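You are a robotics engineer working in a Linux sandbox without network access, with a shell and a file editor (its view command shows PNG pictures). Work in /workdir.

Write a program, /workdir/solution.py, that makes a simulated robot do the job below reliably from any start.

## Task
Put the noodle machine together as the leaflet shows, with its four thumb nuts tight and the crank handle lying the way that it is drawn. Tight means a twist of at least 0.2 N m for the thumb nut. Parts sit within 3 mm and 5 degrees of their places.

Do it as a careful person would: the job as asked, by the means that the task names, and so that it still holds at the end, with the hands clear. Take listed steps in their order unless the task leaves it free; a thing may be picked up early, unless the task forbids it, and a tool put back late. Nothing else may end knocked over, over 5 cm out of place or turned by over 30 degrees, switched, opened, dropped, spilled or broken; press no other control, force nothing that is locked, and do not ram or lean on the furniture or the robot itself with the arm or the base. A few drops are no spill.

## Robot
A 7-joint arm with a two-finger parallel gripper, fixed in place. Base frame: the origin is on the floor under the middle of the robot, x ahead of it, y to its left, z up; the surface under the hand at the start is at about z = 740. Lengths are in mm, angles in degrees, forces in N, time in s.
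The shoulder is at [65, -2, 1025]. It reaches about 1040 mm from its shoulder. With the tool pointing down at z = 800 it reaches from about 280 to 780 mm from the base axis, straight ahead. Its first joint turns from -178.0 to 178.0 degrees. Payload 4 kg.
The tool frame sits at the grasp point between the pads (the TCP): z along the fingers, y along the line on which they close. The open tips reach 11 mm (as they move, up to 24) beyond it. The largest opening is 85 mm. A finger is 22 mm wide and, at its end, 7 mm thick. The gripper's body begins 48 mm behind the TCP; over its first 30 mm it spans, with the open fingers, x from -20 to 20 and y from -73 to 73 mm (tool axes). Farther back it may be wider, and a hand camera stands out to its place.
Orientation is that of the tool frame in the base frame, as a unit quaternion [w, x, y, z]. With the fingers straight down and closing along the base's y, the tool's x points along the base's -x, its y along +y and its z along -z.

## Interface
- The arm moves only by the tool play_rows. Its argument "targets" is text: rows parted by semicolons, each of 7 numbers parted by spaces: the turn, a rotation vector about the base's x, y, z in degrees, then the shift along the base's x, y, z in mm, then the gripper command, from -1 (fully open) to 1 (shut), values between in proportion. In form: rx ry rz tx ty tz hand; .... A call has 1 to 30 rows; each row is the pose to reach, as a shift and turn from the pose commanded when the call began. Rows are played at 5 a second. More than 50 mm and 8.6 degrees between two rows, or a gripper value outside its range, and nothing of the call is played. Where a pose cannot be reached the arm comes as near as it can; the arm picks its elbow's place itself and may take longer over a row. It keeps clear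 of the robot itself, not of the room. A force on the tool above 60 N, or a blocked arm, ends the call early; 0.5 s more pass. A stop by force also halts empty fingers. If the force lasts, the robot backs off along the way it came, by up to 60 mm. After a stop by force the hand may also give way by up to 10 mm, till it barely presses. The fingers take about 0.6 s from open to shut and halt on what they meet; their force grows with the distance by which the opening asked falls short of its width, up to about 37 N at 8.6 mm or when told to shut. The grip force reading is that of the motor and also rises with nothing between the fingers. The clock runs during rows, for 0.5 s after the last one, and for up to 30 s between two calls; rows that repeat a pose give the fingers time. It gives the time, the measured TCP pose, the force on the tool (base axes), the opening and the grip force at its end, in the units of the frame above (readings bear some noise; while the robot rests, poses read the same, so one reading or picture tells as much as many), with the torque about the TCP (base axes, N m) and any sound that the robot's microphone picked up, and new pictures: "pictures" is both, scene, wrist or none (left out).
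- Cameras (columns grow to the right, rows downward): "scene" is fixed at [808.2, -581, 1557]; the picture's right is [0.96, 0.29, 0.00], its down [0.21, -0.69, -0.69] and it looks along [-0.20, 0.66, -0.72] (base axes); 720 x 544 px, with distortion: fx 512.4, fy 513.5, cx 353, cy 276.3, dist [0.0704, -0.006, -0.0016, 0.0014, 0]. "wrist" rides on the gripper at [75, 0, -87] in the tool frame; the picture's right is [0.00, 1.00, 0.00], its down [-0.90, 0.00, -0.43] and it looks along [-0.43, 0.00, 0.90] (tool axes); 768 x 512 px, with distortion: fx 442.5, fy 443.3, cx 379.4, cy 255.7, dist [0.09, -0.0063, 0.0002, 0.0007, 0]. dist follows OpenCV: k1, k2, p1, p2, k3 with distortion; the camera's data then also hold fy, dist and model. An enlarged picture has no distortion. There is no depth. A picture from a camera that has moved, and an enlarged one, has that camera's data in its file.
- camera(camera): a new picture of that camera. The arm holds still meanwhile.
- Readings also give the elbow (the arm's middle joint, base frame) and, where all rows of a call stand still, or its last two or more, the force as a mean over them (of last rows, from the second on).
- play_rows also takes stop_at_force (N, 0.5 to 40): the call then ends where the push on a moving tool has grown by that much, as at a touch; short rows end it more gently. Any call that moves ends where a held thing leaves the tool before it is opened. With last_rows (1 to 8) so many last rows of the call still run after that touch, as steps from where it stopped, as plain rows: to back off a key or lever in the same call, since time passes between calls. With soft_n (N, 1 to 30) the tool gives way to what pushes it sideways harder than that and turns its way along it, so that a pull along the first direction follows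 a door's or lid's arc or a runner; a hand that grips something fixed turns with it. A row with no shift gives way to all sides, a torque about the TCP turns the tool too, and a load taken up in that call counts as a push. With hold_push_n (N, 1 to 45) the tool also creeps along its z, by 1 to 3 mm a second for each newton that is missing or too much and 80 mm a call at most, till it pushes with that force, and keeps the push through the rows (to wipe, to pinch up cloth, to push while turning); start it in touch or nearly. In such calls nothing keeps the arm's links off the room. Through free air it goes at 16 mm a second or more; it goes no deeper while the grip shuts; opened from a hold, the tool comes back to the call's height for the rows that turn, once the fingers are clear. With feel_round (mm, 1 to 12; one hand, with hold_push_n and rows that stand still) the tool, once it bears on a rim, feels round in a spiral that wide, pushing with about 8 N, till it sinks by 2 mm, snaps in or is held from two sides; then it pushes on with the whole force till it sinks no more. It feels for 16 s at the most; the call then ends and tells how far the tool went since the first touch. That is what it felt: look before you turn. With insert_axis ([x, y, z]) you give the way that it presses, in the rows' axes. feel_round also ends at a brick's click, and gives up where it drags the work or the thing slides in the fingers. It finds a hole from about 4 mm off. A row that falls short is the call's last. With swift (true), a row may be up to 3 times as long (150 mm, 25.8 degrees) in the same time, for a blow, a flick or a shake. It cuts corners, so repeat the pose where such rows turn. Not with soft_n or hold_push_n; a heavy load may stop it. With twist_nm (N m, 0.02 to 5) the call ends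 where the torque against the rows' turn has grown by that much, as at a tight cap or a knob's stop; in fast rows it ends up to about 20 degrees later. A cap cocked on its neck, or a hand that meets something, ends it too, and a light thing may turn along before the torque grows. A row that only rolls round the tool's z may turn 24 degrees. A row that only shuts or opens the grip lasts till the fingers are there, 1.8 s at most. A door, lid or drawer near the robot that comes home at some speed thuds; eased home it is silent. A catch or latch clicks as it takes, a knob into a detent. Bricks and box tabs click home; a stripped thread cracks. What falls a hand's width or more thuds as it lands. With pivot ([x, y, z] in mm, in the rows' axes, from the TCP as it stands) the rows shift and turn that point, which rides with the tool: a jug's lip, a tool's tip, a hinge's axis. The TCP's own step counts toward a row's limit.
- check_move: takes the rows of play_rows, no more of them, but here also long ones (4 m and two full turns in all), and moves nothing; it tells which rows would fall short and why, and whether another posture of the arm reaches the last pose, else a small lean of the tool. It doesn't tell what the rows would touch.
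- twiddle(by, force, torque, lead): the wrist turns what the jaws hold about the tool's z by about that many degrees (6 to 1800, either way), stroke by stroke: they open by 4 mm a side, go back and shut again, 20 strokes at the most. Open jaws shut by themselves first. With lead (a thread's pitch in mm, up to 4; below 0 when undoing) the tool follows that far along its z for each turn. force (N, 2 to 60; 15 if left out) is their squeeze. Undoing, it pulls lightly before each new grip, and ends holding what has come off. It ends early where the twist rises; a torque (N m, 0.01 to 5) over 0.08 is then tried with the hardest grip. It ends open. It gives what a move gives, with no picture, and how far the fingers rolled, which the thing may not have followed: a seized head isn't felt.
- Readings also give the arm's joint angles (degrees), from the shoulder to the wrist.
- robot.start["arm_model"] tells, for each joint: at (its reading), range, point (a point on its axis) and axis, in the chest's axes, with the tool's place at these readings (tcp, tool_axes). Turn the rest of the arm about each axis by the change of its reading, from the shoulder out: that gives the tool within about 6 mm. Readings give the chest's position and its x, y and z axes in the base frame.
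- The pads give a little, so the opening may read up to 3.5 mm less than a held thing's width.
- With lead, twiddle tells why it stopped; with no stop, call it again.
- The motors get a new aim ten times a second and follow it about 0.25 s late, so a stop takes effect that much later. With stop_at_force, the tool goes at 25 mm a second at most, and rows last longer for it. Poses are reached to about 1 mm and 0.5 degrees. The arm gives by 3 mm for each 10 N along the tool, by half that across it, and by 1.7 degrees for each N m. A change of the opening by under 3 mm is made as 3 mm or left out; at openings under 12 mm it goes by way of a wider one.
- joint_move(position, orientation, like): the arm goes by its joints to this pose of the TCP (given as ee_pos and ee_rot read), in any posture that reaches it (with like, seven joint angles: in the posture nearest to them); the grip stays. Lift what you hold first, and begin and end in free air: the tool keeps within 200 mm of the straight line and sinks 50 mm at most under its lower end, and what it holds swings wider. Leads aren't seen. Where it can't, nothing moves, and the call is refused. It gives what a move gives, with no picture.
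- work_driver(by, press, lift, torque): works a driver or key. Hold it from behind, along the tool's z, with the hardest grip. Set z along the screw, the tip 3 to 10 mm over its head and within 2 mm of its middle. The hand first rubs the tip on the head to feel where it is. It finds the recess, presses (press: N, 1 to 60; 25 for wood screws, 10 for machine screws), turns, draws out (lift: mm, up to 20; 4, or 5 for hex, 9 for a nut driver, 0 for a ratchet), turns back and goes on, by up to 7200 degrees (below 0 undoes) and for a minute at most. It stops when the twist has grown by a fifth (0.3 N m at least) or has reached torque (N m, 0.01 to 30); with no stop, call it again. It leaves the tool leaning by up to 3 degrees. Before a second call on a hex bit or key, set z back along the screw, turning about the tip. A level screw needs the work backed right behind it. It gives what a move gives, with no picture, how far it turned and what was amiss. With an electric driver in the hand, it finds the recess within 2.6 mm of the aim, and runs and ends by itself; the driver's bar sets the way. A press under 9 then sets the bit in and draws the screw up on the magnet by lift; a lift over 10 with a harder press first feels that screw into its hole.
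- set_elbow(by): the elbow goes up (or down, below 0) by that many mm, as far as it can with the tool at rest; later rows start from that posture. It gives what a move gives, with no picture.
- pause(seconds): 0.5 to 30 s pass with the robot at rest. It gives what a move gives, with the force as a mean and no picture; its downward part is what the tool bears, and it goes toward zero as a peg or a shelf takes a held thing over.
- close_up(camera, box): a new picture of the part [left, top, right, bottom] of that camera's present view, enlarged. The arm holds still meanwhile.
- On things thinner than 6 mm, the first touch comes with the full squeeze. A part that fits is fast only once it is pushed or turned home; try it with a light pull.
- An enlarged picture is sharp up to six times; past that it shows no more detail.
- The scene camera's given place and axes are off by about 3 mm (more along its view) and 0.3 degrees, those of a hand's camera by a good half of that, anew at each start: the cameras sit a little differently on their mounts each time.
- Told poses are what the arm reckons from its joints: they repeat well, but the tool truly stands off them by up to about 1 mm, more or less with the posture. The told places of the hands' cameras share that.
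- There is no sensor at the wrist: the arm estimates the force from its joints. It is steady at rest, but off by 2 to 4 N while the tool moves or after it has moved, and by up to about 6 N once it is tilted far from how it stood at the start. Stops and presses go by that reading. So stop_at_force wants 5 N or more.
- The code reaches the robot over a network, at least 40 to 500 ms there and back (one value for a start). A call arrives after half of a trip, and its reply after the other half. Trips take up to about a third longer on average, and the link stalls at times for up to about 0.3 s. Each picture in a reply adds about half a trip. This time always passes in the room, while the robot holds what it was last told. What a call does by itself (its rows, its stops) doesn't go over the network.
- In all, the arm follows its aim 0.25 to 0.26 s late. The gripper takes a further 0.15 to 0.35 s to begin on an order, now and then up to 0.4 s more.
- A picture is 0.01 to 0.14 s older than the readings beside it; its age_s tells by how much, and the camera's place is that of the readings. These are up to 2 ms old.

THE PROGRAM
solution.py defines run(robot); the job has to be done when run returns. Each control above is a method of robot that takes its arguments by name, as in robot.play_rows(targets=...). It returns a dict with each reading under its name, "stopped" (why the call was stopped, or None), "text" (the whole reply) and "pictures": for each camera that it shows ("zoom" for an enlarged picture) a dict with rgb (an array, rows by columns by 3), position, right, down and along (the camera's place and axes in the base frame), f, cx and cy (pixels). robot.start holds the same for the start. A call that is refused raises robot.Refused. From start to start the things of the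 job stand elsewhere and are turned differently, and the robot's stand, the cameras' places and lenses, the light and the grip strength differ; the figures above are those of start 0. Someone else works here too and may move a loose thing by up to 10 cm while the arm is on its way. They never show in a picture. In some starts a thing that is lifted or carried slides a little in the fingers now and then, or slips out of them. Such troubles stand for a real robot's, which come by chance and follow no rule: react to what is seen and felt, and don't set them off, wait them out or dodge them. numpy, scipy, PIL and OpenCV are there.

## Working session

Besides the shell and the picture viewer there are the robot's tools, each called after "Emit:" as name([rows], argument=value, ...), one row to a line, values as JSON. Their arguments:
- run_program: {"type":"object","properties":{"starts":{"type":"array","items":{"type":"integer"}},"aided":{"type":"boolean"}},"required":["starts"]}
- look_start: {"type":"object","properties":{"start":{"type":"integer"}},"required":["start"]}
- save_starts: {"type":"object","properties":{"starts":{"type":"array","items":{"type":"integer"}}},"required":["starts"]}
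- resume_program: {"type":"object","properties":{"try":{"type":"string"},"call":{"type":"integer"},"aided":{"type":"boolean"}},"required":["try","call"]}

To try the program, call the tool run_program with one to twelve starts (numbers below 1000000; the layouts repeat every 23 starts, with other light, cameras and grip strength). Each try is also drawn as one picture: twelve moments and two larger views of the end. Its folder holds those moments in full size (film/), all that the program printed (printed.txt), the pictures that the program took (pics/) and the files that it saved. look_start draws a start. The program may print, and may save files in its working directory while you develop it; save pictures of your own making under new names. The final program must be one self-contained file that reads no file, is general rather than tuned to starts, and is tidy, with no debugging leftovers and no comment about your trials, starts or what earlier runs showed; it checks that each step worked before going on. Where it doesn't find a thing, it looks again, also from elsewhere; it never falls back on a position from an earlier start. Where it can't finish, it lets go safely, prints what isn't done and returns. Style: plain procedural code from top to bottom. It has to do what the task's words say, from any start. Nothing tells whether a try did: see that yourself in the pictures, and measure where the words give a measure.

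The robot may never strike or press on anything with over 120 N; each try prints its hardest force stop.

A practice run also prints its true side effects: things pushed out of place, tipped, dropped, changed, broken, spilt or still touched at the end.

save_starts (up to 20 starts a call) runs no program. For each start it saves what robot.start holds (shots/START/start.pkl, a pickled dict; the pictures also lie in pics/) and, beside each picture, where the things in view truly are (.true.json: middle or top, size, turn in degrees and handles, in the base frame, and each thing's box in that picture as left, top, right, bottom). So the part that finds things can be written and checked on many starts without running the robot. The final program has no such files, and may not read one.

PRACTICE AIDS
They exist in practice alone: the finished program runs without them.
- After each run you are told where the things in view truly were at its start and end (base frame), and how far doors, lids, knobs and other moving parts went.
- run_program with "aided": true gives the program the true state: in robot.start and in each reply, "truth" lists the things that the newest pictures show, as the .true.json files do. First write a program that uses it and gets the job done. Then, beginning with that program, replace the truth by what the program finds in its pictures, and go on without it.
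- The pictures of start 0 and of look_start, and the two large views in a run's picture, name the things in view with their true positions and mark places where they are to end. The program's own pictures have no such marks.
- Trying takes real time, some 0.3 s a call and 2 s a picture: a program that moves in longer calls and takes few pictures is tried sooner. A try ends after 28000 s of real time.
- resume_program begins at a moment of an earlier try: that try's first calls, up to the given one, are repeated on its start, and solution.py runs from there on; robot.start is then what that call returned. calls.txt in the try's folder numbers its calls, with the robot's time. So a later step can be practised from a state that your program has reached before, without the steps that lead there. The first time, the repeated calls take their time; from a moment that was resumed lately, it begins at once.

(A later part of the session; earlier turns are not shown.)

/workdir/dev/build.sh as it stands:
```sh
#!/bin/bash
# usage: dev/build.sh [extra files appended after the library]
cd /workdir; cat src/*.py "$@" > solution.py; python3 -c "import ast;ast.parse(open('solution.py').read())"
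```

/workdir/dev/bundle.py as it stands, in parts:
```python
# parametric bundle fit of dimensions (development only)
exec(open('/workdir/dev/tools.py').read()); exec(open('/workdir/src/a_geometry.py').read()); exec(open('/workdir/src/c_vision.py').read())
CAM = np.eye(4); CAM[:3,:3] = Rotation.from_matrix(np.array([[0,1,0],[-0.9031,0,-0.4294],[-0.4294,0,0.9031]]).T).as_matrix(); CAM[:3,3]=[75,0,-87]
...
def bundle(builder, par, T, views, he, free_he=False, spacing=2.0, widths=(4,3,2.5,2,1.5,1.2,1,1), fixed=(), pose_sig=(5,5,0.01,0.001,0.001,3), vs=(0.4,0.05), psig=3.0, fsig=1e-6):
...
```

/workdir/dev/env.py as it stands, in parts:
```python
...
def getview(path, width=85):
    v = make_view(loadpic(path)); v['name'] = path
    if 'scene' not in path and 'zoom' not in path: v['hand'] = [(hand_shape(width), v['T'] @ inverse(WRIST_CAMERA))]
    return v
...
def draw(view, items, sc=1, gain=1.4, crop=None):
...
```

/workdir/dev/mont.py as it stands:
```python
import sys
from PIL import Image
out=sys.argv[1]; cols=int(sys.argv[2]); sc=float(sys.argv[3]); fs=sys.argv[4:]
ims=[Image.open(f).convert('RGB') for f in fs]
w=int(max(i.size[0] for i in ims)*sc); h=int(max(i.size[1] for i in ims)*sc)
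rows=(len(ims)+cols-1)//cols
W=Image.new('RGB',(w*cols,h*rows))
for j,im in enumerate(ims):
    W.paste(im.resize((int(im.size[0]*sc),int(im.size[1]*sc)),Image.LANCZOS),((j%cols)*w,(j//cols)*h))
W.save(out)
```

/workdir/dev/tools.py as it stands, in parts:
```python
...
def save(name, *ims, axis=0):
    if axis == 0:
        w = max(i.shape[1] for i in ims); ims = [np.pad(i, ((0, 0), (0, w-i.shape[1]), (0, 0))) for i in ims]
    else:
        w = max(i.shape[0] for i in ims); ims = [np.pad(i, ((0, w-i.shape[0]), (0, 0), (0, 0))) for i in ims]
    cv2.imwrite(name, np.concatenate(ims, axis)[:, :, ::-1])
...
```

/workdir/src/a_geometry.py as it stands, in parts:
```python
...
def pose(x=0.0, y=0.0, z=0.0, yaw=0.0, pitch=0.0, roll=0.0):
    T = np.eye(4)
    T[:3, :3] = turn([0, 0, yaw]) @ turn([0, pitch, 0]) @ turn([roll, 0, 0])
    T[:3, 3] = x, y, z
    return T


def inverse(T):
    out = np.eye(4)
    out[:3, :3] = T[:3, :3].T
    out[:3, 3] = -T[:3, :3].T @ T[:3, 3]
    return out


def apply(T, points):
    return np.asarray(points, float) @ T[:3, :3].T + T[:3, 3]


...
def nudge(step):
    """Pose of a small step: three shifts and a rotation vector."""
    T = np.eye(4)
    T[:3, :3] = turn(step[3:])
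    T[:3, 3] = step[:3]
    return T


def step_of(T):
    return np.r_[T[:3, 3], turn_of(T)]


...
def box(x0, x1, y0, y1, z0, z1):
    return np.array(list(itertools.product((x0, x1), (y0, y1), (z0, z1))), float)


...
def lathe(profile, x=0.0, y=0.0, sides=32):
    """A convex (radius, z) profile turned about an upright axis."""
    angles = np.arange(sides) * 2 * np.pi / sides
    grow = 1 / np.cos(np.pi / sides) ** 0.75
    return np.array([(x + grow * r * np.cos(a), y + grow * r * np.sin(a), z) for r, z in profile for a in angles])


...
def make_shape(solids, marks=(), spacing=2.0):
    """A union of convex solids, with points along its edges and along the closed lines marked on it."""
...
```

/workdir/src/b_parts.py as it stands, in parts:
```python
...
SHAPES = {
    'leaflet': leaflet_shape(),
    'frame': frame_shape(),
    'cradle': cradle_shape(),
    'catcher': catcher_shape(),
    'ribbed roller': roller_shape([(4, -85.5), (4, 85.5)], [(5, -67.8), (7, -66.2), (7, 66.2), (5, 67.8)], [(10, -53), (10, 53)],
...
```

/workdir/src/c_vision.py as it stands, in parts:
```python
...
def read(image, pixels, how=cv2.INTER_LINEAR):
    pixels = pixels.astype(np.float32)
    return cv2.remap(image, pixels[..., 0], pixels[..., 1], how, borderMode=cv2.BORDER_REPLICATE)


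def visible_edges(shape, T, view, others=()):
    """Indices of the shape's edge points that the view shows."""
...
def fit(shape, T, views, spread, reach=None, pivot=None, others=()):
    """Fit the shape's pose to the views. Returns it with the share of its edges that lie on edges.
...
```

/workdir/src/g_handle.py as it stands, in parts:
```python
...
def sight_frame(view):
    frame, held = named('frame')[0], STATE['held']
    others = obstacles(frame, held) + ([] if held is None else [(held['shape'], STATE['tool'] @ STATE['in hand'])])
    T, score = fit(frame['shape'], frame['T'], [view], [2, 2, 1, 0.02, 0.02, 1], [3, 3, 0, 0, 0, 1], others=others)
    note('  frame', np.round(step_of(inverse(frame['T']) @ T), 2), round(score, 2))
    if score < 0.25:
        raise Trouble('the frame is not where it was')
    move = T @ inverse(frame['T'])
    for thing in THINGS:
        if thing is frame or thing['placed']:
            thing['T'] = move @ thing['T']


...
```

Emit:
run_program(starts=[0])

```text
start 0: the program crashed; ended at 327 s after 178 calls; force stops 0; side effects: nm block3 is still touched; picture: runs/011_start0/film.png
truly, at the start (base frame, mm): noodle machine frame middle [579.0, 223.0, 806.0], turned -44.0 degrees; bearing block middle [364.0, 197.0, 759.0], turned -43.0 degrees; bearing block middle [614.0, -15.0, 759.0], turned -134.0 degrees; bearing block middle [733.0, 114.0, 759.0], turned 13.0 degrees; bearing block middle [683.0, -116.0, 759.0], turned -151.0 degrees; smooth roller middle [290.0, 309.0, 764.0], turned 43.0 degrees; ribbed roller middle [388.0, 401.0, 762.0], turned -138.0 degrees; clamp bar middle [731.0, -183.0, 745.0], turned -54.0 degrees; smooth roller middle [342.0, 356.0, 764.0], turned 43.0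 degrees; ribbed roller middle [429.0, 439.0, 762.0], turned -138.0 degrees; clamp bar middle [794.0, -214.0, 745.0], turned -28.0 degrees; noodle catcher middle [824.0, -57.0, 758.0], turned -51.0 degrees; finger guard middle [607.0, 511.0, 752.0], turned 87.0 degrees; feed chute middle [881.0, 42.0, 752.0], turned -48.0 degrees; crank handle middle [694.0, 32.0, 749.0], turned -50.0 degrees; thumb nut middle [240.0, 258.0, 747.0], turned -57.0 degrees
truly, at the end (base frame, mm): noodle machine frame middle [579.0, 223.0, 806.0], turned -44.0 degrees; bearing block middle [520.0, 295.0, 791.0], turned -45.0 degrees; bearing block middle [614.0, -15.0, 759.0], turned -134.0 degrees; bearing block middle [628.0, 190.0, 791.0], turned 136.0 degrees; bearing block middle [520.0, 293.0, 868.0], turned -45.0 degrees; smooth roller middle [577.0, 240.0, 798.0], turned 46.0 degrees; ribbed roller middle [516.0, 183.0, 788.0], turned 46.0 degrees; clamp bar middle [731.0, -183.0, 745.0], turned -54.0 degrees; smooth roller middle [343.0, 356.0, 764.0], turned 43.0 degrees; ribbed roller middle [534.0, 202.0, 788.0], turned 46.0 degrees; clamp bar middle [794.0, -214.0, 745.0], turned -28.0 degrees; noodle catcher middle [518.0, 186.0, 772.0], turned -44.0 degrees; finger guard middle [607.0, 511.0, 752.0], turned 87.0 degrees; feed chute middle [881.0, 42.0, 752.0], turned -48.0 degrees; crank handle middle [694.0, 32.0, 749.0], turned -50.0 degrees; thumb nut middle [240.0, 258.0, 747.0], turned -57.0 degrees
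Traceback (most recent call last):
  File "solution.py", line 1147, in run
    fit_part(name, place)
    ~~~~~~~~^^^^^^^^^^^^^
  File "solution.py", line 1109, in fit_part
    T = line_up(seat, hover + 5 * way, plan['width'])
  File "solution.py", line 1078, in line_up
    sight_frame(view)
    ~~~~~~~~~~~^^^^^^
  File "solution.py", line 1065, in sight_frame
    raise Trouble('the frame is not where it was')
<run_path>.Trouble: the frame is not where it was
```

```bash
cd /workdir; sed -n '/STEP smooth/,$p' runs/011_start0/log.txt | cut -c1-170 | grep -v '^stopped\|^travel'; grep '  frame' runs/011_start0/log.txt | awk '{printf "%s ",$NF}'; ls runs/011_start0/pics/*wrist.png | tail -n 2; cat > /tmp/t4.py <<'E'
exec(open('/workdir/dev/env.py').read())
he=nudge([-0.68,0.5,-0.24,-0.1,-0.08,-0.16])
F=pose(573.9,242.8,740,-44.2)
p=sorted(glob.glob('runs/011_start0/pics/*wrist.png'))[-1]
v=getview(p,22); v['T']=v['told']@he
S=SHAPES
parts=[(S['smooth roller'],pose(0,0,58)),(S['bearing block'],pose(75,0,32)),(S['bearing block'],pose(-75,0,32)),(S['bearing block'],pose(-75,0,109)),(S['ribbed roller'],pose(0,-83,48)),(S['ribbed roller'],pose(0,-57,48)),(S['catcher'],pose(0,-79.5,14))]
F,s=fit(S['frame'],F,[v],[2,2,1,.02,.02,1],[3,3,0,0,0,1],others=[(a_,F@b) for a_,b in parts]); print(s,F[:3,3],v['grain'])
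save('/tmp/m.png',draw(v,[(S['frame'],F)]+[(a_,F@b) for a_,b in parts],1.5))
E
python3 /tmp/t4.py
```

```text
STEP smooth roller (0, 0, 58) cost 0.0 lean 0 drop 0 opening 57 t=266
  cradle [-0.3  0.1 -0.3 -0.2  0.2  0.1] 0.54 free fit [-0.1 -0.2  0.7  0.  -0.1  0.1] 0.38
  sight smooth roller [ 0. -0.  0. -0. -0.  0.] 0.3
  down False [-0.3 -0.9 -0.4  0.1 -0.1  0.1]
  closed 37.6 37.0 [-0.8 -0.   0.1  0.   0.   0. ] [-1.7, 2.0, -2.9]
  lifted 37.6 [-1.2, 1.5, -5.6] [-0.26, -0.14, -0.38] None
  load [-0.1  0.4 -0.5  0.1  1.1  0. ] 0.62
  frame [-0.42 -0.18  0.15 -0.03 -0.02  0.1 ] 0.52
  load [ 0.3 -0.4  0.4 -0.1  0.1 -0.1] 0.61
  frame [ 0.21 -0.13 -0.32 -0.04 -0.04 -0.07] 0.56
  placed False [0.3 0.9 0.2] [-0.5, 0.1, -1.0] 
  frame [-0.43  0.01 -2.78 -0.03 -0.01 -0.1 ] 0.29
  check [-0.8  0.2  0.8 -1.5 -0.5 -0.1] 0.36
STEP bearing block (-75, 0, 71) cost 0.0 lean 0 drop 0 opening 41 t=300
  sight bearing block [-0.1  0.4 -0.5 -0.   0.   0.2] 0.55
  down False [-0.4 -0.   0.1  0.2 -0.1  0.1]
  closed 21.6 37.0 [-0.   0.1 -0.1  0.   0.   0. ] [-1.4, 3.0, 0.0]
  lifted 21.6 [0.1, 2.7, -2.4] [-0.31, -0.11, -0.27] None
  load [ 0.3  1.  -1.4 -0.1  0.4  0.1] 0.58
  frame [ 1.44  0.07 -2.68 -0.    0.    0.07] 0.27
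  load [ 0.3 -0.3 -0.6 -0.1  0.2 -0. ] 0.56
  frame [-0.21  0.26 -0.18  0.    0.    0.05] 0.29
  load [-0.1 -0.5 -0.1  0.1  0.2 -0. ] 0.56
  frame [-0.88 -0.18  0.42 -0.    0.    0.6 ] 0.18
0.62 0.6 0.53 0.53 0.53 0.54 0.54 0.55 0.56 0.54 0.55 0.59 0.63 0.64 0.63 0.52 0.56 0.29 0.27 0.29 0.18 runs/011_start0/pics/204_wrist.png
runs/011_start0/pics/209_wrist.png
0.5518535220031859 [574.2  242.92 739.89] 0.38282641768455505
```

View /tmp/m.png

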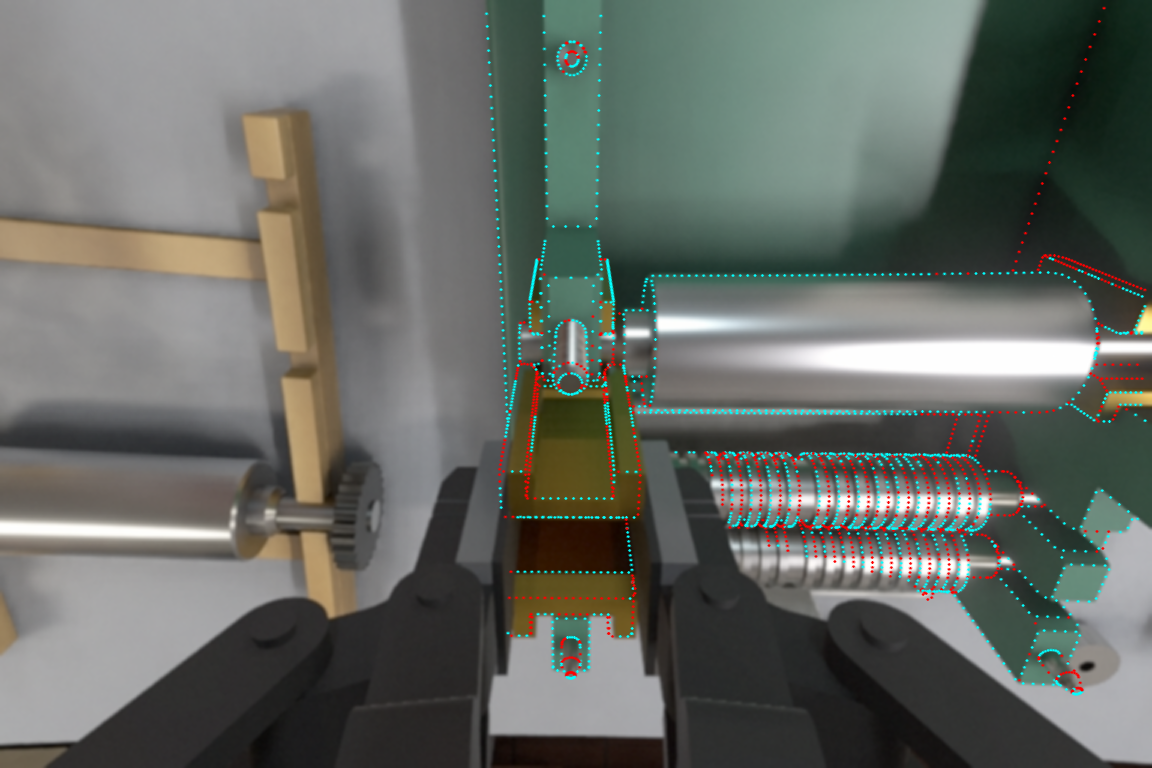

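```bash
cd /workdir && grep -A3 calibration runs/011_start0/log.txt | head -3; grep '  frame' runs/011_start0/log.txt | head -17 | tr -d '[]' | awk '{for(i=2;i<=7;i++)s[i]+=$i} END{for(i=2;i<=7;i++)printf "%.2f ",s[i]; print ""}'; ls runs/011_start0/pics/*wrist.png | tail -n 6;  cat > /tmp/t4.py <<'E'
exec(open('/workdir/dev/env.py').read())
he=nudge([-0.68,0.5,-0.24,-0.1,-0.08,-0.16])
F0=pose(573.9,242.8,740,-44.2)
S=SHAPES
parts=[(S['smooth roller'],pose(0,0,58)),(S['bearing block'],pose(75,0,32)),(S['bearing block'],pose(-75,0,32)),(S['ribbed roller'],pose(0,-83,48)),(S['ribbed roller'],pose(0,-57,48)),(S['catcher'],pose(0,-79.5,14))]
p=sorted(glob.glob('runs/011_start0/pics/*wrist.png'))[-5]
v=getview(p,43); v['T']=v['told']@he
rng=np.random.default_rng(0)
for k in range(8):
    d=rng.normal(size=6)*[.7,.7,.7,.05,.05,.1]*(k>0); F=F0@nudge(d)
    F,s=fit(S['frame'],F,[v],[2,2,1,.02,.02,1],[3,3,0,0,0,1],others=[(a_,F@b) for a_,b in parts]); print(d,step_of(inverse(F0)@F),round(s,2))
save('/tmp/m.png',draw(v,[(S['frame'],F)]+[(a_,F@b) for a_,b in parts],1.5))
E
python3 /tmp/t4.py
```

```text
calibration 7 [-0.58  0.83 -0.37 -0.03 -0.08 -0.17 -1.65 -0.25  1.2   0.1  -0.04  0.2 ] [-0.4 -0.7  0.3 -2.4 -0.2 -0.7  0.  -1.1 -0.1 -2.  -0.7  0.1 -2.3  1.
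 -3.4  1.2  1.6  1.4  0.7  0.8  2.2  1.6  1.2 -0.1  0.1  0.5 -0.8 -0.2
 -0.4  0.2  0.5  0.1  0.5  1.  -0.5 -0.1  0.2 -0.7 -0.5 -1.3 -2.  -0.3
-0.14 -0.50 -0.26 -0.12 -0.01 -0.00 
runs/011_start0/pics/179_wrist.png
runs/011_start0/pics/187_wrist.png
runs/011_start0/pics/189_wrist.png
runs/011_start0/pics/200_wrist.png
runs/011_start0/pics/204_wrist.png
runs/011_start0/pics/209_wrist.png
[ 0. -0.  0.  0. -0.  0.] [ 0.01  0.02 -0.32 -0.04 -0.   -0.01] 0.56
[ 0.91  0.66 -0.49 -0.06 -0.03  0.  ] [ 0.03 -0.03 -0.33 -0.08 -0.02 -0.01] 0.55
[-1.63 -0.15 -0.87 -0.04 -0.03 -0.03] [ 0.06 -0.01 -0.33 -0.07 -0.03 -0.01] 0.55
[ 0.29  0.73 -0.09  0.07 -0.03  0.04] [ 0.05  0.09 -0.31  0.03 -0.03 -0.01] 0.54
[ 0.63  0.07 -0.52 -0.05 -0.02  0.02] [ 0.04 -0.02 -0.32 -0.07 -0.02 -0.01] 0.56
[-0.71 -0.15 -0.11  0.03  0.01  0.04] [ 0.01  0.04 -0.32 -0.01  0.   -0.01] 0.55
[-0.46 -0.09  0.55  0.07 -0.06  0.15] [ 0.12  0.1  -0.28  0.03 -0.06 -0.01] 0.54
[ 0.94  0.55  0.19 -0.02  0.07  0.2 ] [-0.11 -0.01 -0.35 -0.05  0.06 -0.01] 0.55
```

```bash
cd /workdir && python3 - <<'E'
p='src/a_geometry.py'; s=open(p).read()
a=s.index("def inverse(T)"); b=s.index("def apply(")
s=s[:a]+"def inverse(T):\n    return np.linalg.inv(T)\n\n\n"+s[b:]
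open(p,'w').write(s)
p='src/g_handle.py'; s=open(p).read()
s=s.replace("[2, 2, 1, 0.02, 0.02, 1]","[2, 2, 1, 0.001, 0.001, 1]")
open(p,'w').write(s)
E
dev/build.sh
```

```text
(no output)
```

Emit:
run_program(starts=[0])

```text
start 0: the program crashed; ended at 1341 s after 388 calls; force stops 0; side effects: nm guard is still touched; picture: runs/012_start0/film.png
truly, at the start (base frame, mm): noodle machine frame middle [579.0, 223.0, 806.0], turned -44.0 degrees; bearing block middle [364.0, 197.0, 759.0], turned -43.0 degrees; bearing block middle [614.0, -15.0, 759.0], turned -134.0 degrees; bearing block middle [733.0, 114.0, 759.0], turned 13.0 degrees; bearing block middle [683.0, -116.0, 759.0], turned -151.0 degrees; smooth roller middle [290.0, 309.0, 764.0], turned 43.0 degrees; ribbed roller middle [388.0, 401.0, 762.0], turned -138.0 degrees; clamp bar middle [731.0, -183.0, 745.0], turned -54.0 degrees; smooth roller middle [342.0, 356.0, 764.0], turned 43.0 degrees; ribbed roller middle [429.0, 439.0, 762.0], turned -138.0 degrees; clamp bar middle [794.0, -214.0, 745.0], turned -28.0 degrees; noodle catcher middle [824.0, -57.0, 758.0], turned -51.0 degrees; finger guard middle [607.0, 511.0, 752.0], turned 87.0 degrees; feed chute middle [881.0, 42.0, 752.0], turned -48.0 degrees; crank handle middle [694.0, 32.0, 749.0], turned -50.0 degrees; thumb nut middle [240.0, 258.0, 747.0], turned -57.0 degrees
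truly, at the end (base frame, mm): noodle machine frame middle [579.0, 223.0, 806.0], turned -44.0 degrees; bearing block middle [520.0, 296.0, 791.0], turned -44.0 degrees; bearing block middle [628.0, 190.0, 830.0], turned -44.0 degrees; bearing block middle [628.0, 190.0, 791.0], turned 136.0 degrees; bearing block middle [521.0, 295.0, 830.0], turned -44.0 degrees; smooth roller middle [578.0, 240.0, 798.0], turned 47.0 degrees; ribbed roller middle [517.0, 183.0, 788.0], turned -134.0 degrees; clamp bar middle [520.0, 294.0, 856.0], turned -45.0 degrees; smooth roller middle [577.0, 240.0, 837.0], turned 47.0 degrees; ribbed roller middle [534.0, 202.0, 788.0], turned 46.0 degrees; clamp bar middle [628.0, 190.0, 856.0], turned -45.0 degrees; noodle catcher middle [519.0, 186.0, 772.0], turned -45.0 degrees; finger guard middle [608.0, 511.0, 752.0], turned 87.0 degrees; feed chute middle [881.0, 42.0, 752.0], turned -48.0 degrees; crank handle middle [694.0, 32.0, 749.0], turned -50.0 degrees; thumb nut middle [645.0, 208.0, 868.0], turned -115.0 degrees
Traceback (most recent call last):
  File "solution.py", line 1144, in run
    fit_part(name, place)
    ~~~~~~~~^^^^^^^^^^^^^
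  File "solution.py", line 1101, in fit_part
    take(thing, plan)
    ~~~~^^^^^^^^^^^^^
  File "solution.py", line 1038, in take
    raise Trouble('the fingers missed the ' + thing['name'])
<run_path>.Trouble: the fingers missed the finger guard
```

```bash
cd /workdir; sed -n '/STEP smooth roller (0, 0, 97/,$p' runs/012_start0/log.txt | grep -v '^travel\|  down\|  lifted' | cut -c1-200 | head -n 75; echo ...; tail -n 6 runs/012_start0/log.txt
```

```text
STEP smooth roller (0, 0, 97) cost 0.0 lean 0 drop 0 opening 57 t=356
  cradle [ 0.1 -0.4  0.   0.   0.2  0. ] 0.57 free fit [ 0.2  0.1  0.5 -0.  -0.1 -0.1] 0.48
  sight smooth roller [-0.  0. -0.  0. -0.  0.] 0.32
  closed 37.6 37.2 [-0.1 -0.5 -0.3  0.   0.1  0. ] [-3.2, 0.9, 4.8]
  load [ 0.1  0.4 -0.6  0.1  0.3  0.1] 0.6
  frame [-0.63 -0.1  -0.18 -0.   -0.    0.04] 0.53
  load [-0.2 -0.5 -0.5 -0.   0.4 -0. ] 0.62
  frame [ 0.05 -0.08  0.11 -0.   -0.   -0.01] 0.52
  placed False [-0.2  0.6  1.2] [-1.6, 0.7, -0.4] 
  frame [-0.02  0.22 -0.05 -0.   -0.   -0.02] 0.55
  check [ 0.2  0.1  0.2 -0.3 -0.4 -0.1] 0.59
STEP clamp bar (-75, 0, 111) cost 0.4 lean 8 drop 0 opening 85 t=388
  sight clamp bar [ 0.9  0.2  0.  -0.  -0.  -0.1] 0.76
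  closed 72.0 36.6 [-0.5  0.2  0.   0.2 -0.4  0. ] [-1.6, 0.8, -1.5]
  load [ 0.7  0.2 -0.5 -0.1 -1.3 -0.1] 0.74
  frame [-0.01  0.01  0.02 -0.   -0.   -0.01] 0.55
  load [-0.4  0.   0.2  0.3  0.3 -0.1] 0.71
  frame [-0.08 -0.16  0.03 -0.   -0.   -0.03] 0.56
  placed False [-0.1 -0.3 -0.6] [-3.1, 2.5, 1.2] 
  frame [-0.03 -0.04  0.07 -0.   -0.    0.02] 0.53
  check [-0.4  0.5  0.1  0.1 -1.2 -0.5] 0.74
STEP clamp bar (75, 0, 111) cost 0.6 lean 16 drop 0 opening 85 t=420
  sight clamp bar [ 0.7 -0.   0.  -0.  -0.1  0.3] 0.47
  closed 72.0 36.7 [ 0.1 -0.4  1.  -0.   0.   0. ] [-2.3, 1.8, -2.1]
  load [-0.8  0.7  1.5 -0.2  3.2  0.1] 0.62
  frame [ 0.13 -0.24 -0.16 -0.   -0.    0.05] 0.49
  load [-0.2 -0.6 -0.   0.2 -0.1  0. ] 0.63
  frame [ 0.09  0.22 -0.17 -0.   -0.   -0.  ] 0.5
  placed False [-0.2 -0.2 -0.8] [-2.5, 0.5, 1.1] 
  frame [ 0.01 -0.08  0.04 -0.   -0.    0.02] 0.5
  check [ 0.1  0.3 -0.  -0.5 -1.1 -0.4] 0.63
STEP thumb nut (-75, -24.5, 121) cost 0.0 lean 0 drop 0 opening 45 t=452
  sight thumb nut [-0.1  1.2 -1.1 -0.  -0.  -0.7] 0.49
  closed 25.2 37.1 [-0.5  0.7  0.7 -0.  -0.  -0. ] [-0.1, 1.0, -0.8]
  load [-1.3  0.4  1.1 -0.2  0.7 -0. ] 0.41
  frame [-0.35  0.24 -0.15 -0.   -0.   -0.11] 0.55
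  load [-0.1 -0.1  0.3 -0.1 -0.1 -0. ] 0.45
  frame [ 0.01 -0.08 -0.02 -0.    0.   -0.01] 0.56
  placed True [1.1 0.1 9.5] [-2.4, 1.7, 0.8] ]
stopped in row 6: the force on the tool changed by as much as was asked; the commanded pose now lies on the row's line, as far along as the tool got
  twiddle [-1.1  0.9  8.2] time: 539.7
ee_pos: [503.3, 277.6, 898.2]
ee_rot: [0.004, -0.131, 0.991, -0.001]
force: [-2.6, 1.7, 0.1]
mean force: [-2.57, 1.93, 0.02]
wrist_torque: [-0.42, -0.4, -0.02]
grip_width: 38.0
gripper_force: 0.1
joint angles: [55.9, 40.5, 41.4, 84.9, -28.2, 64.8, -174.4]
elbow: [220.9, 225.0, 1342.1]
chest position: [0.1, -0.0, 1025.1]
chest axes: [[1.0, 0.0, 0.0], [0.0, 1.0, 0.0], [0.0, 0.0, 1.0]]
fingers rolled: 810.0
strokes: 6
  twiddle [-1.2  0.4  6.3] time: 612.9
ee_pos: [502.9, 277.3, 896.3]
ee_rot: [0.003, -0.129, 0.992, 0.0]
force: [-1.2, 1.6, -0.8]
mean force: [-1.14, 1.65, -0.93]
wrist_torque: [-0.18, -0.18, -0.07]
grip_width: 38.0
gripper_force: 0.0
joint angles: [56.7, 41.3, 43.4, 85.0, -29.9, 65.4, -173.2]
elbow: [220.0, 230.9, 1338.1]
chest position: [0.1, -0.0, 1025.1]
chest axes: [[1.0, 0.0, 0.0], [0.0, 1.0, 0.0], [0.0, 0.0, 1.0]]
fingers rolled: 900.0
strokes: 6
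  twiddle [-0.8  0.9  5.2] time: 675.3
ee_pos: [503.5, 277.4, 895.2]
ee_rot: [-0.003, 1.0, 0.016, 0.003]
force: [-0.7, 3.1, -1.9]
mean force: [-0.79, 3.18, -1.84]
wrist_torque: [-0.63, -0.04, -0.08]
grip_width: 38.0
...
  check [-0.6 -1.2 -2.4  0.2  0.3 -0. ] 0.53
STEP finger guard (0, -100, 74) cost 0.3 lean 16 drop 0 opening 35 t=1327
travel rise 0 None [0.4 0.2] [ 30.  63. -20.  44.   7.  64.  46.]
  sight finger guard [ 0.2 -0.7  0.9  0.   0.1  0.1] 0.7
  down False [-0.6  0.  -0.8  0.1  0.1  0. ]
  closed 17.6 36.9 [-0.4 -0.2  1.1 -0.2 -0.1  0.5] [-0.8, 4.1, -0.6]
```

```bash
cd /workdir && sed -n '/STEP thumb nut/,$p' runs/012_start0/log.txt | grep -v '^travel\|  down\|  lifted\|^ee_\|^force\|^mean\|^wrist\|^grip\|^elbow\|^chest\|^strokes\|^joint\|  frame\|^stopped in row' | cut -c1-220 | tr '\n' '|' | sed 's/|fingers/ /g' | tr '|' '\n'; grep -n twiddle runs/012_start0/calls.txt | head -8; python3 dev/mont.py /tmp/m.png 3 0.7 $(ls runs/012_start0/pics/*wrist.png | tail -n 6)
```

```text
STEP thumb nut (-75, -24.5, 121) cost 0.0 lean 0 drop 0 opening 45 t=452
  sight thumb nut [-0.1  1.2 -1.1 -0.  -0.  -0.7] 0.49
  closed 25.2 37.1 [-0.5  0.7  0.7 -0.  -0.  -0. ] [-0.1, 1.0, -0.8]
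  load [-1.3  0.4  1.1 -0.2  0.7 -0. ] 0.41
  load [-0.1 -0.1  0.3 -0.1 -0.1 -0. ] 0.45
  placed True [1.1 0.1 9.5] [-2.4, 1.7, 0.8] ]
  twiddle [-1.1  0.9  8.2] time: 539.7  rolled: 810.0
  twiddle [-1.2  0.4  6.3] time: 612.9  rolled: 900.0
  twiddle [-0.8  0.9  5.2] time: 675.3  rolled: 541.0
stopped: the twist at the wrist rose to the torque asked for
  check [-0.7  0.1 -2.  -0.2 -0.4 -0.1] 0.47
STEP thumb nut (-75, 24.5, 121) cost 0.0 lean 0 drop 0 opening 45 t=678
  sight thumb nut [-0.3  0.4 -1.  -0.  -0.  -0.3] 0.44
  closed 25.6 36.7 [-0.2 -0.   0.3  0.4 -0.1 -0.2] [-2.1, 2.3, -0.3]
  load [-1.6  0.5  1.2 -0.1  0.1  0. ] 0.54
  load [-0.4 -0.1  0.3 -0.1  0.1  0. ] 0.52
  placed True [-1.6  1.1  3.3] [-0.7, 6.4, 2.2] ]
  twiddle [-2.1  0.7  0.9] time: 766.7  rolled: 800.0
  twiddle [-2.2  1.4 -1.4] time: 838.5  rolled: 900.0
  twiddle [-2.7  1.4 -2.3] time: 890.4  rolled: 476.0
stopped: the twist at the wrist rose to the torque asked for
  check [-0.4  0.8 -1.9 -0.4  0.2 -0. ] 0.58
STEP thumb nut (75, -24.5, 121) cost 0.0 lean 0 drop 0 opening 45 t=894
  sight thumb nut [-0.3  0.4 -1.  -0.  -0.   0. ] 0.44
  closed 25.6 36.5 [ 0.1  0.1 -0.1 -0.  -0.  -0. ] [-1.0, 2.3, 0.2]
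  load [-1.8  0.3  1.   0.   0.5  0. ] 0.44
  load [-0.  -0.2  0.4  0.1 -0.1  0. ] 0.45
  placed False [-1.5  0.9  3.7] [-3.0, 4.3, 8.1] 
  twiddle [-1.6  1.1  2.5] time: 979.9  rolled: 810.0
  twiddle [-1.9  0.8  0.4] time: 1052.2  rolled: 900.0
  twiddle [-2.1  1.1 -0.2] time: 1104.1  rolled: 450.0
stopped: the twist at the wrist rose to the torque asked for
  check [-0.5  0.9 -1.7  0.  -0.1  0. ] 0.55
STEP thumb nut (75, 24.5, 121) cost 0.8 lean 0 drop 0 opening 45 t=1107
  sight thumb nut [-0.2 -0.1 -0.8  0.  -0.   0.9] 0.42
  closed 25.6 36.8 [-0.2  0.3 -0.   0.   0.  -0. ] [-1.9, 1.8, 1.9]
  load [-0.8  1.1  1.7  0.  -0.3 -0. ] 0.66
  load [ 0.8 -0.6 -0.9 -0.1 -0.  -0. ] 0.69
  load [ 0.  -0.   0.1 -0.  -0.  -0. ] 0.67
  placed True [-1.2 -0.7  4.1] [-3.9, 1.6, 1.0] ]
  twiddle [-0.2  0.2  2.2] time: 1199.7  rolled: 860.0
  twiddle [0.  0.  0.3] time: 1259.0  rolled: 720.0
  twiddle [ 0.2  0.2 -1.6] time: 1324.2  rolled: 604.0
stopped: the twist at the wrist rose to the torque asked for
  check [-0.6 -1.2 -2.4  0.2  0.3 -0. ] 0.53
STEP finger guard (0, -100, 74) cost 0.3 lean 16 drop 0 opening 35 t=1327
  sight finger guard [ 0.2 -0.7  0.9  0.   0.1  0.1] 0.7
  closed 17.6 36.9 [-0.4 -0.2  1.1 -0.2 -0.1  0.5] [-0.8, 4.1, -0.6]
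292:292 539.7 s twiddle
293:293 612.9 s twiddle
294:294 675.3 s twiddle
318:318 766.7 s twiddle
319:319 838.5 s twiddle
320:320 890.4 s twiddle
344:344 979.9 s twiddle
345:345 1052.2 s twiddle
```

View /tmp/m.png

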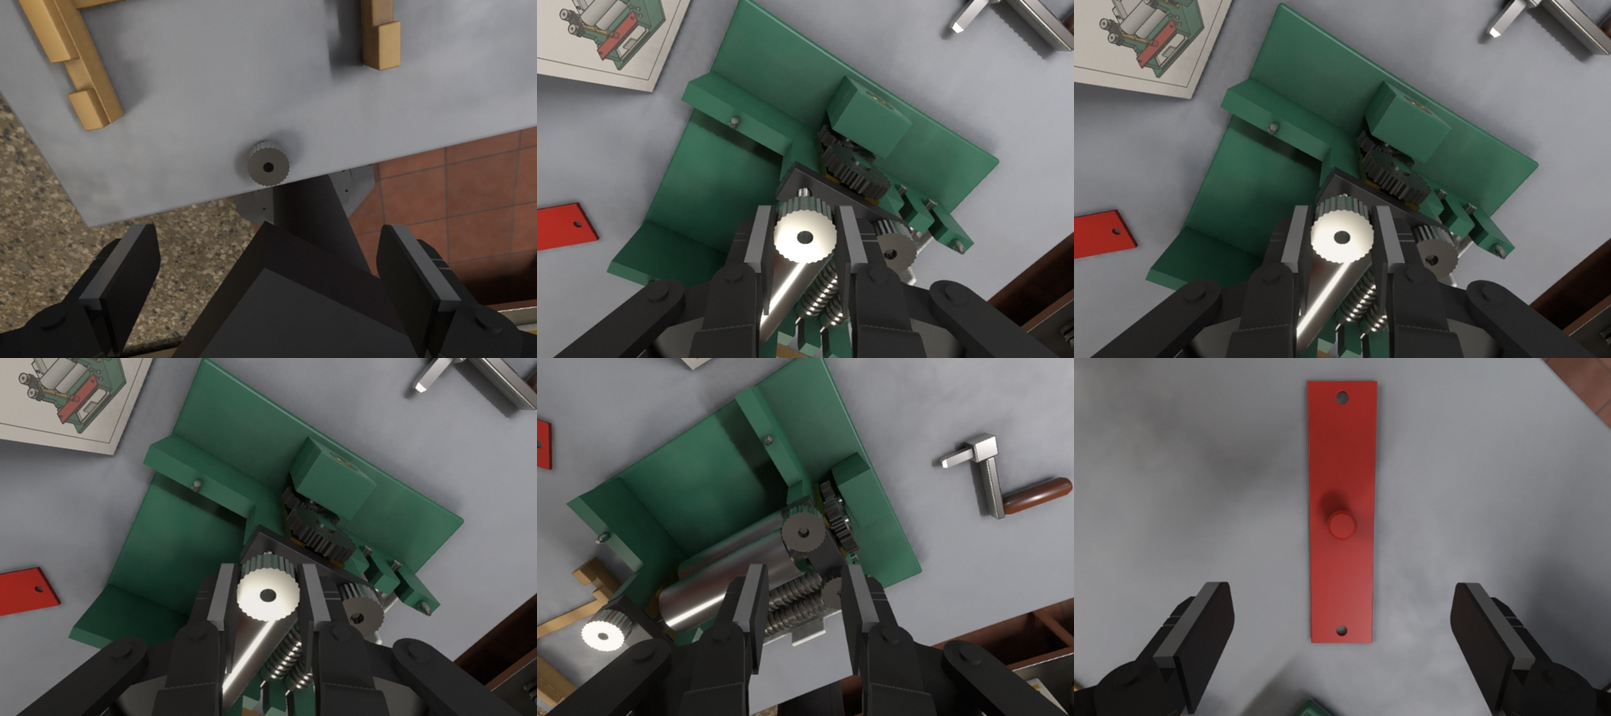

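```bash
cd /workdir && grep -A0 'calibration\|^thumb\|^finger\|^feed\|^crank\|^frame\|^leaflet\|^cradle' runs/012_start0/log.txt | cut -c1-150; cat > /tmp/t5.py <<'E'
exec(open('/workdir/dev/bundle.py').read())
he=[-0.6,0.7,-0.3,-0.06,-0.08,-0.17]
def pick(T,sh,maxd,pats,minn):
    out=[]
    for p in sorted(sum([glob.glob(q) for q in pats],[])):
        v=getview(p,he)
        if np.linalg.norm(v['T'][:3,3]-T[:3,3])/v['lens'][0]*443<maxd and len(visible_edges(sh,T,v))>minn:
            if fit(sh,T,[v],[3,3,.1,.01,.01,1],[3,3,0,0,0,0])[1]>0.3: out.append(getview(p))
    return out
def nut(p): return [lathe([(p['r'],p['z0']),(p['r'],p['h'])]),lathe([(p['rc'],0),(p['rc'],p['z0'])])],[lathe([(p['rh'],p['h'])],0,0,20)]
def guard(p): return [box(-p['l'],p['l'],-p['w'],p['w'],0,p['t']),lathe([(p['r'],p['t']),(p['r'],p['h1']),(p['r2'],p['h'])])],[lathe([(3.7,p['t'])],x,0,20) for x in (-75,75)]
ims=[]
pats=['runs/006_start0/pics/*[tm].png','runs/012_start0/pics/*wrist.png']
for T in (pose(489.3,82,740),pose(440,104,740),pose(562,18,740)):
    par=dict(r=12.8,z0=3.5,h=15,rc=9,rh=3.25); sh=make_shape(*nut(par),1.2)
    views=pick(T,sh,260,pats,60)[:16]; print(len(views))
    par,T,_,sh=bundle(nut,par,T,views,he,spacing=1.2,widths=(3,2.5,2,1.5,1.2,1.2,1.2),pose_sig=(5,5,.01,.001,.001,.01),vs=(0.3,0.05))
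views.sort(key=lambda v:np.linalg.norm(v['T'][:3,3]-T[:3,3])/v['lens'][0])
ims+=[draw(v,[(sh,T)],4,crop=8) for v in views[:3]]
T=pose(607,511,740,87); par=dict(l=84,w=21,t=3,r=8.8,h1=22,r2=7.2,h=24); sh=make_shape(*guard(par))
views=pick(T,sh,400,pats+['runs/008_start0/pics/*wrist.png'],100); print(len(views))
par,T,_,sh=bundle(guard,par,T,views,he)
views.sort(key=lambda v:np.linalg.norm(v['T'][:3,3]-T[:3,3])/v['lens'][0])
ims+=[draw(v,[(sh,T)],1.5,crop=8) for v in views[:2]]
save('/tmp/m.png',*ims,axis=1)
E
python3 /tmp/t5.py | cut -c1-170
```

```text
frame [575.4 241.7 738.7] -44.4 0.46
leaflet [847. 161. 741.] -47 [0.86 0.13 0.23 0.21 0.18 0.27]
--
calibration 7 [-0.59  0.93 -0.47 -0.02 -0.08 -0.18 -1.72 -0.3   1.15  0.1  -0.02  0.21] [-0.4 -0.5  0.5 -2.3  0.1 -0.8  0.1 -1.   0.3 -2.  -0.8  0.  -
--
cradle [356.7 373.5 740.4] -48.3 0.51
--
finger guard [(607, 511, 87, 0.67), (606, 494, 87, 0.42), (611, 585, 87, 0.35), (513, 693, 45, 0.19)]
feed chute [(880, 43, 132, 0.5), (902, 19, 132, 0.36), (857, 68, 132, 0.25)]
crank handle [(705, 70, -50, 0.44)]
--
thumb nut [(561, 19, 0, 0.5), (439, 105, 0, 0.46), (488, 84, 0, 0.45), (240, 258, 0, 0.41), (938, -288, 0, 0.34), (1010, -395, 0, 0.23), (215, 558, 0,
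--
fingers rolled: 810.0
--
fingers rolled: 900.0
--
fingers rolled: 541.0
--
fingers rolled: 800.0
--
fingers rolled: 900.0
--
fingers rolled: 476.0
--
fingers rolled: 810.0
--
fingers rolled: 900.0
--
fingers rolled: 450.0
--
fingers rolled: 860.0
--
fingers rolled: 720.0
--
fingers rolled: 604.0
15
r=12.60, z0=3.73, h=14.69, rc=8.40, rh=3.14
pose [488.08  83.24 740.  ] 0.0 he [-0.6   0.7  -0.3  -0.06 -0.08 -0.17] focal % 0.0 scores [0.74 0.58 0.69 0.65 0.75 0.57 0.56 0.53 0.63 0.65 0.63 0.69 0.69 0.56 0.63] d
11
r=12.49, z0=0.56, h=14.92, rc=11.46(+-0.6), rh=2.97
pose [438.88 105.13 740.  ] -0.0 he [-0.6   0.7  -0.3  -0.06 -0.08 -0.17] focal % 0.0 scores [0.73 0.56 0.66 0.61 0.63 0.61 0.61 0.62 0.62 0.57 0.65] dv max [0.27 0.26 0.
11
r=12.55, z0=3.86, h=14.95, rc=7.26(+-0.3), rh=2.97
pose [561.17  19.66 740.  ] 0.0 he [-0.6   0.7  -0.3  -0.06 -0.08 -0.17] focal % -0.0 scores [0.62 0.61 0.76 0.76 0.68 0.69 0.65 0.52 0.57 0.68 0.67] dv max [0.26 0.24 0.
16
l=83.88, w=20.91, t=3.38, r=7.57, h1=12.53(+-2.0), r2=7.00, h=23.76
pose [606.84 511.3  740.  ] 86.92 he [-0.6   0.7  -0.3  -0.06 -0.08 -0.17] focal % -0.0 scores [0.83 0.82 0.82 0.78 0.78 0.8  0.8  0.78 0.82 0.8  0.83 0.74 0.43 0.43 0.76
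```

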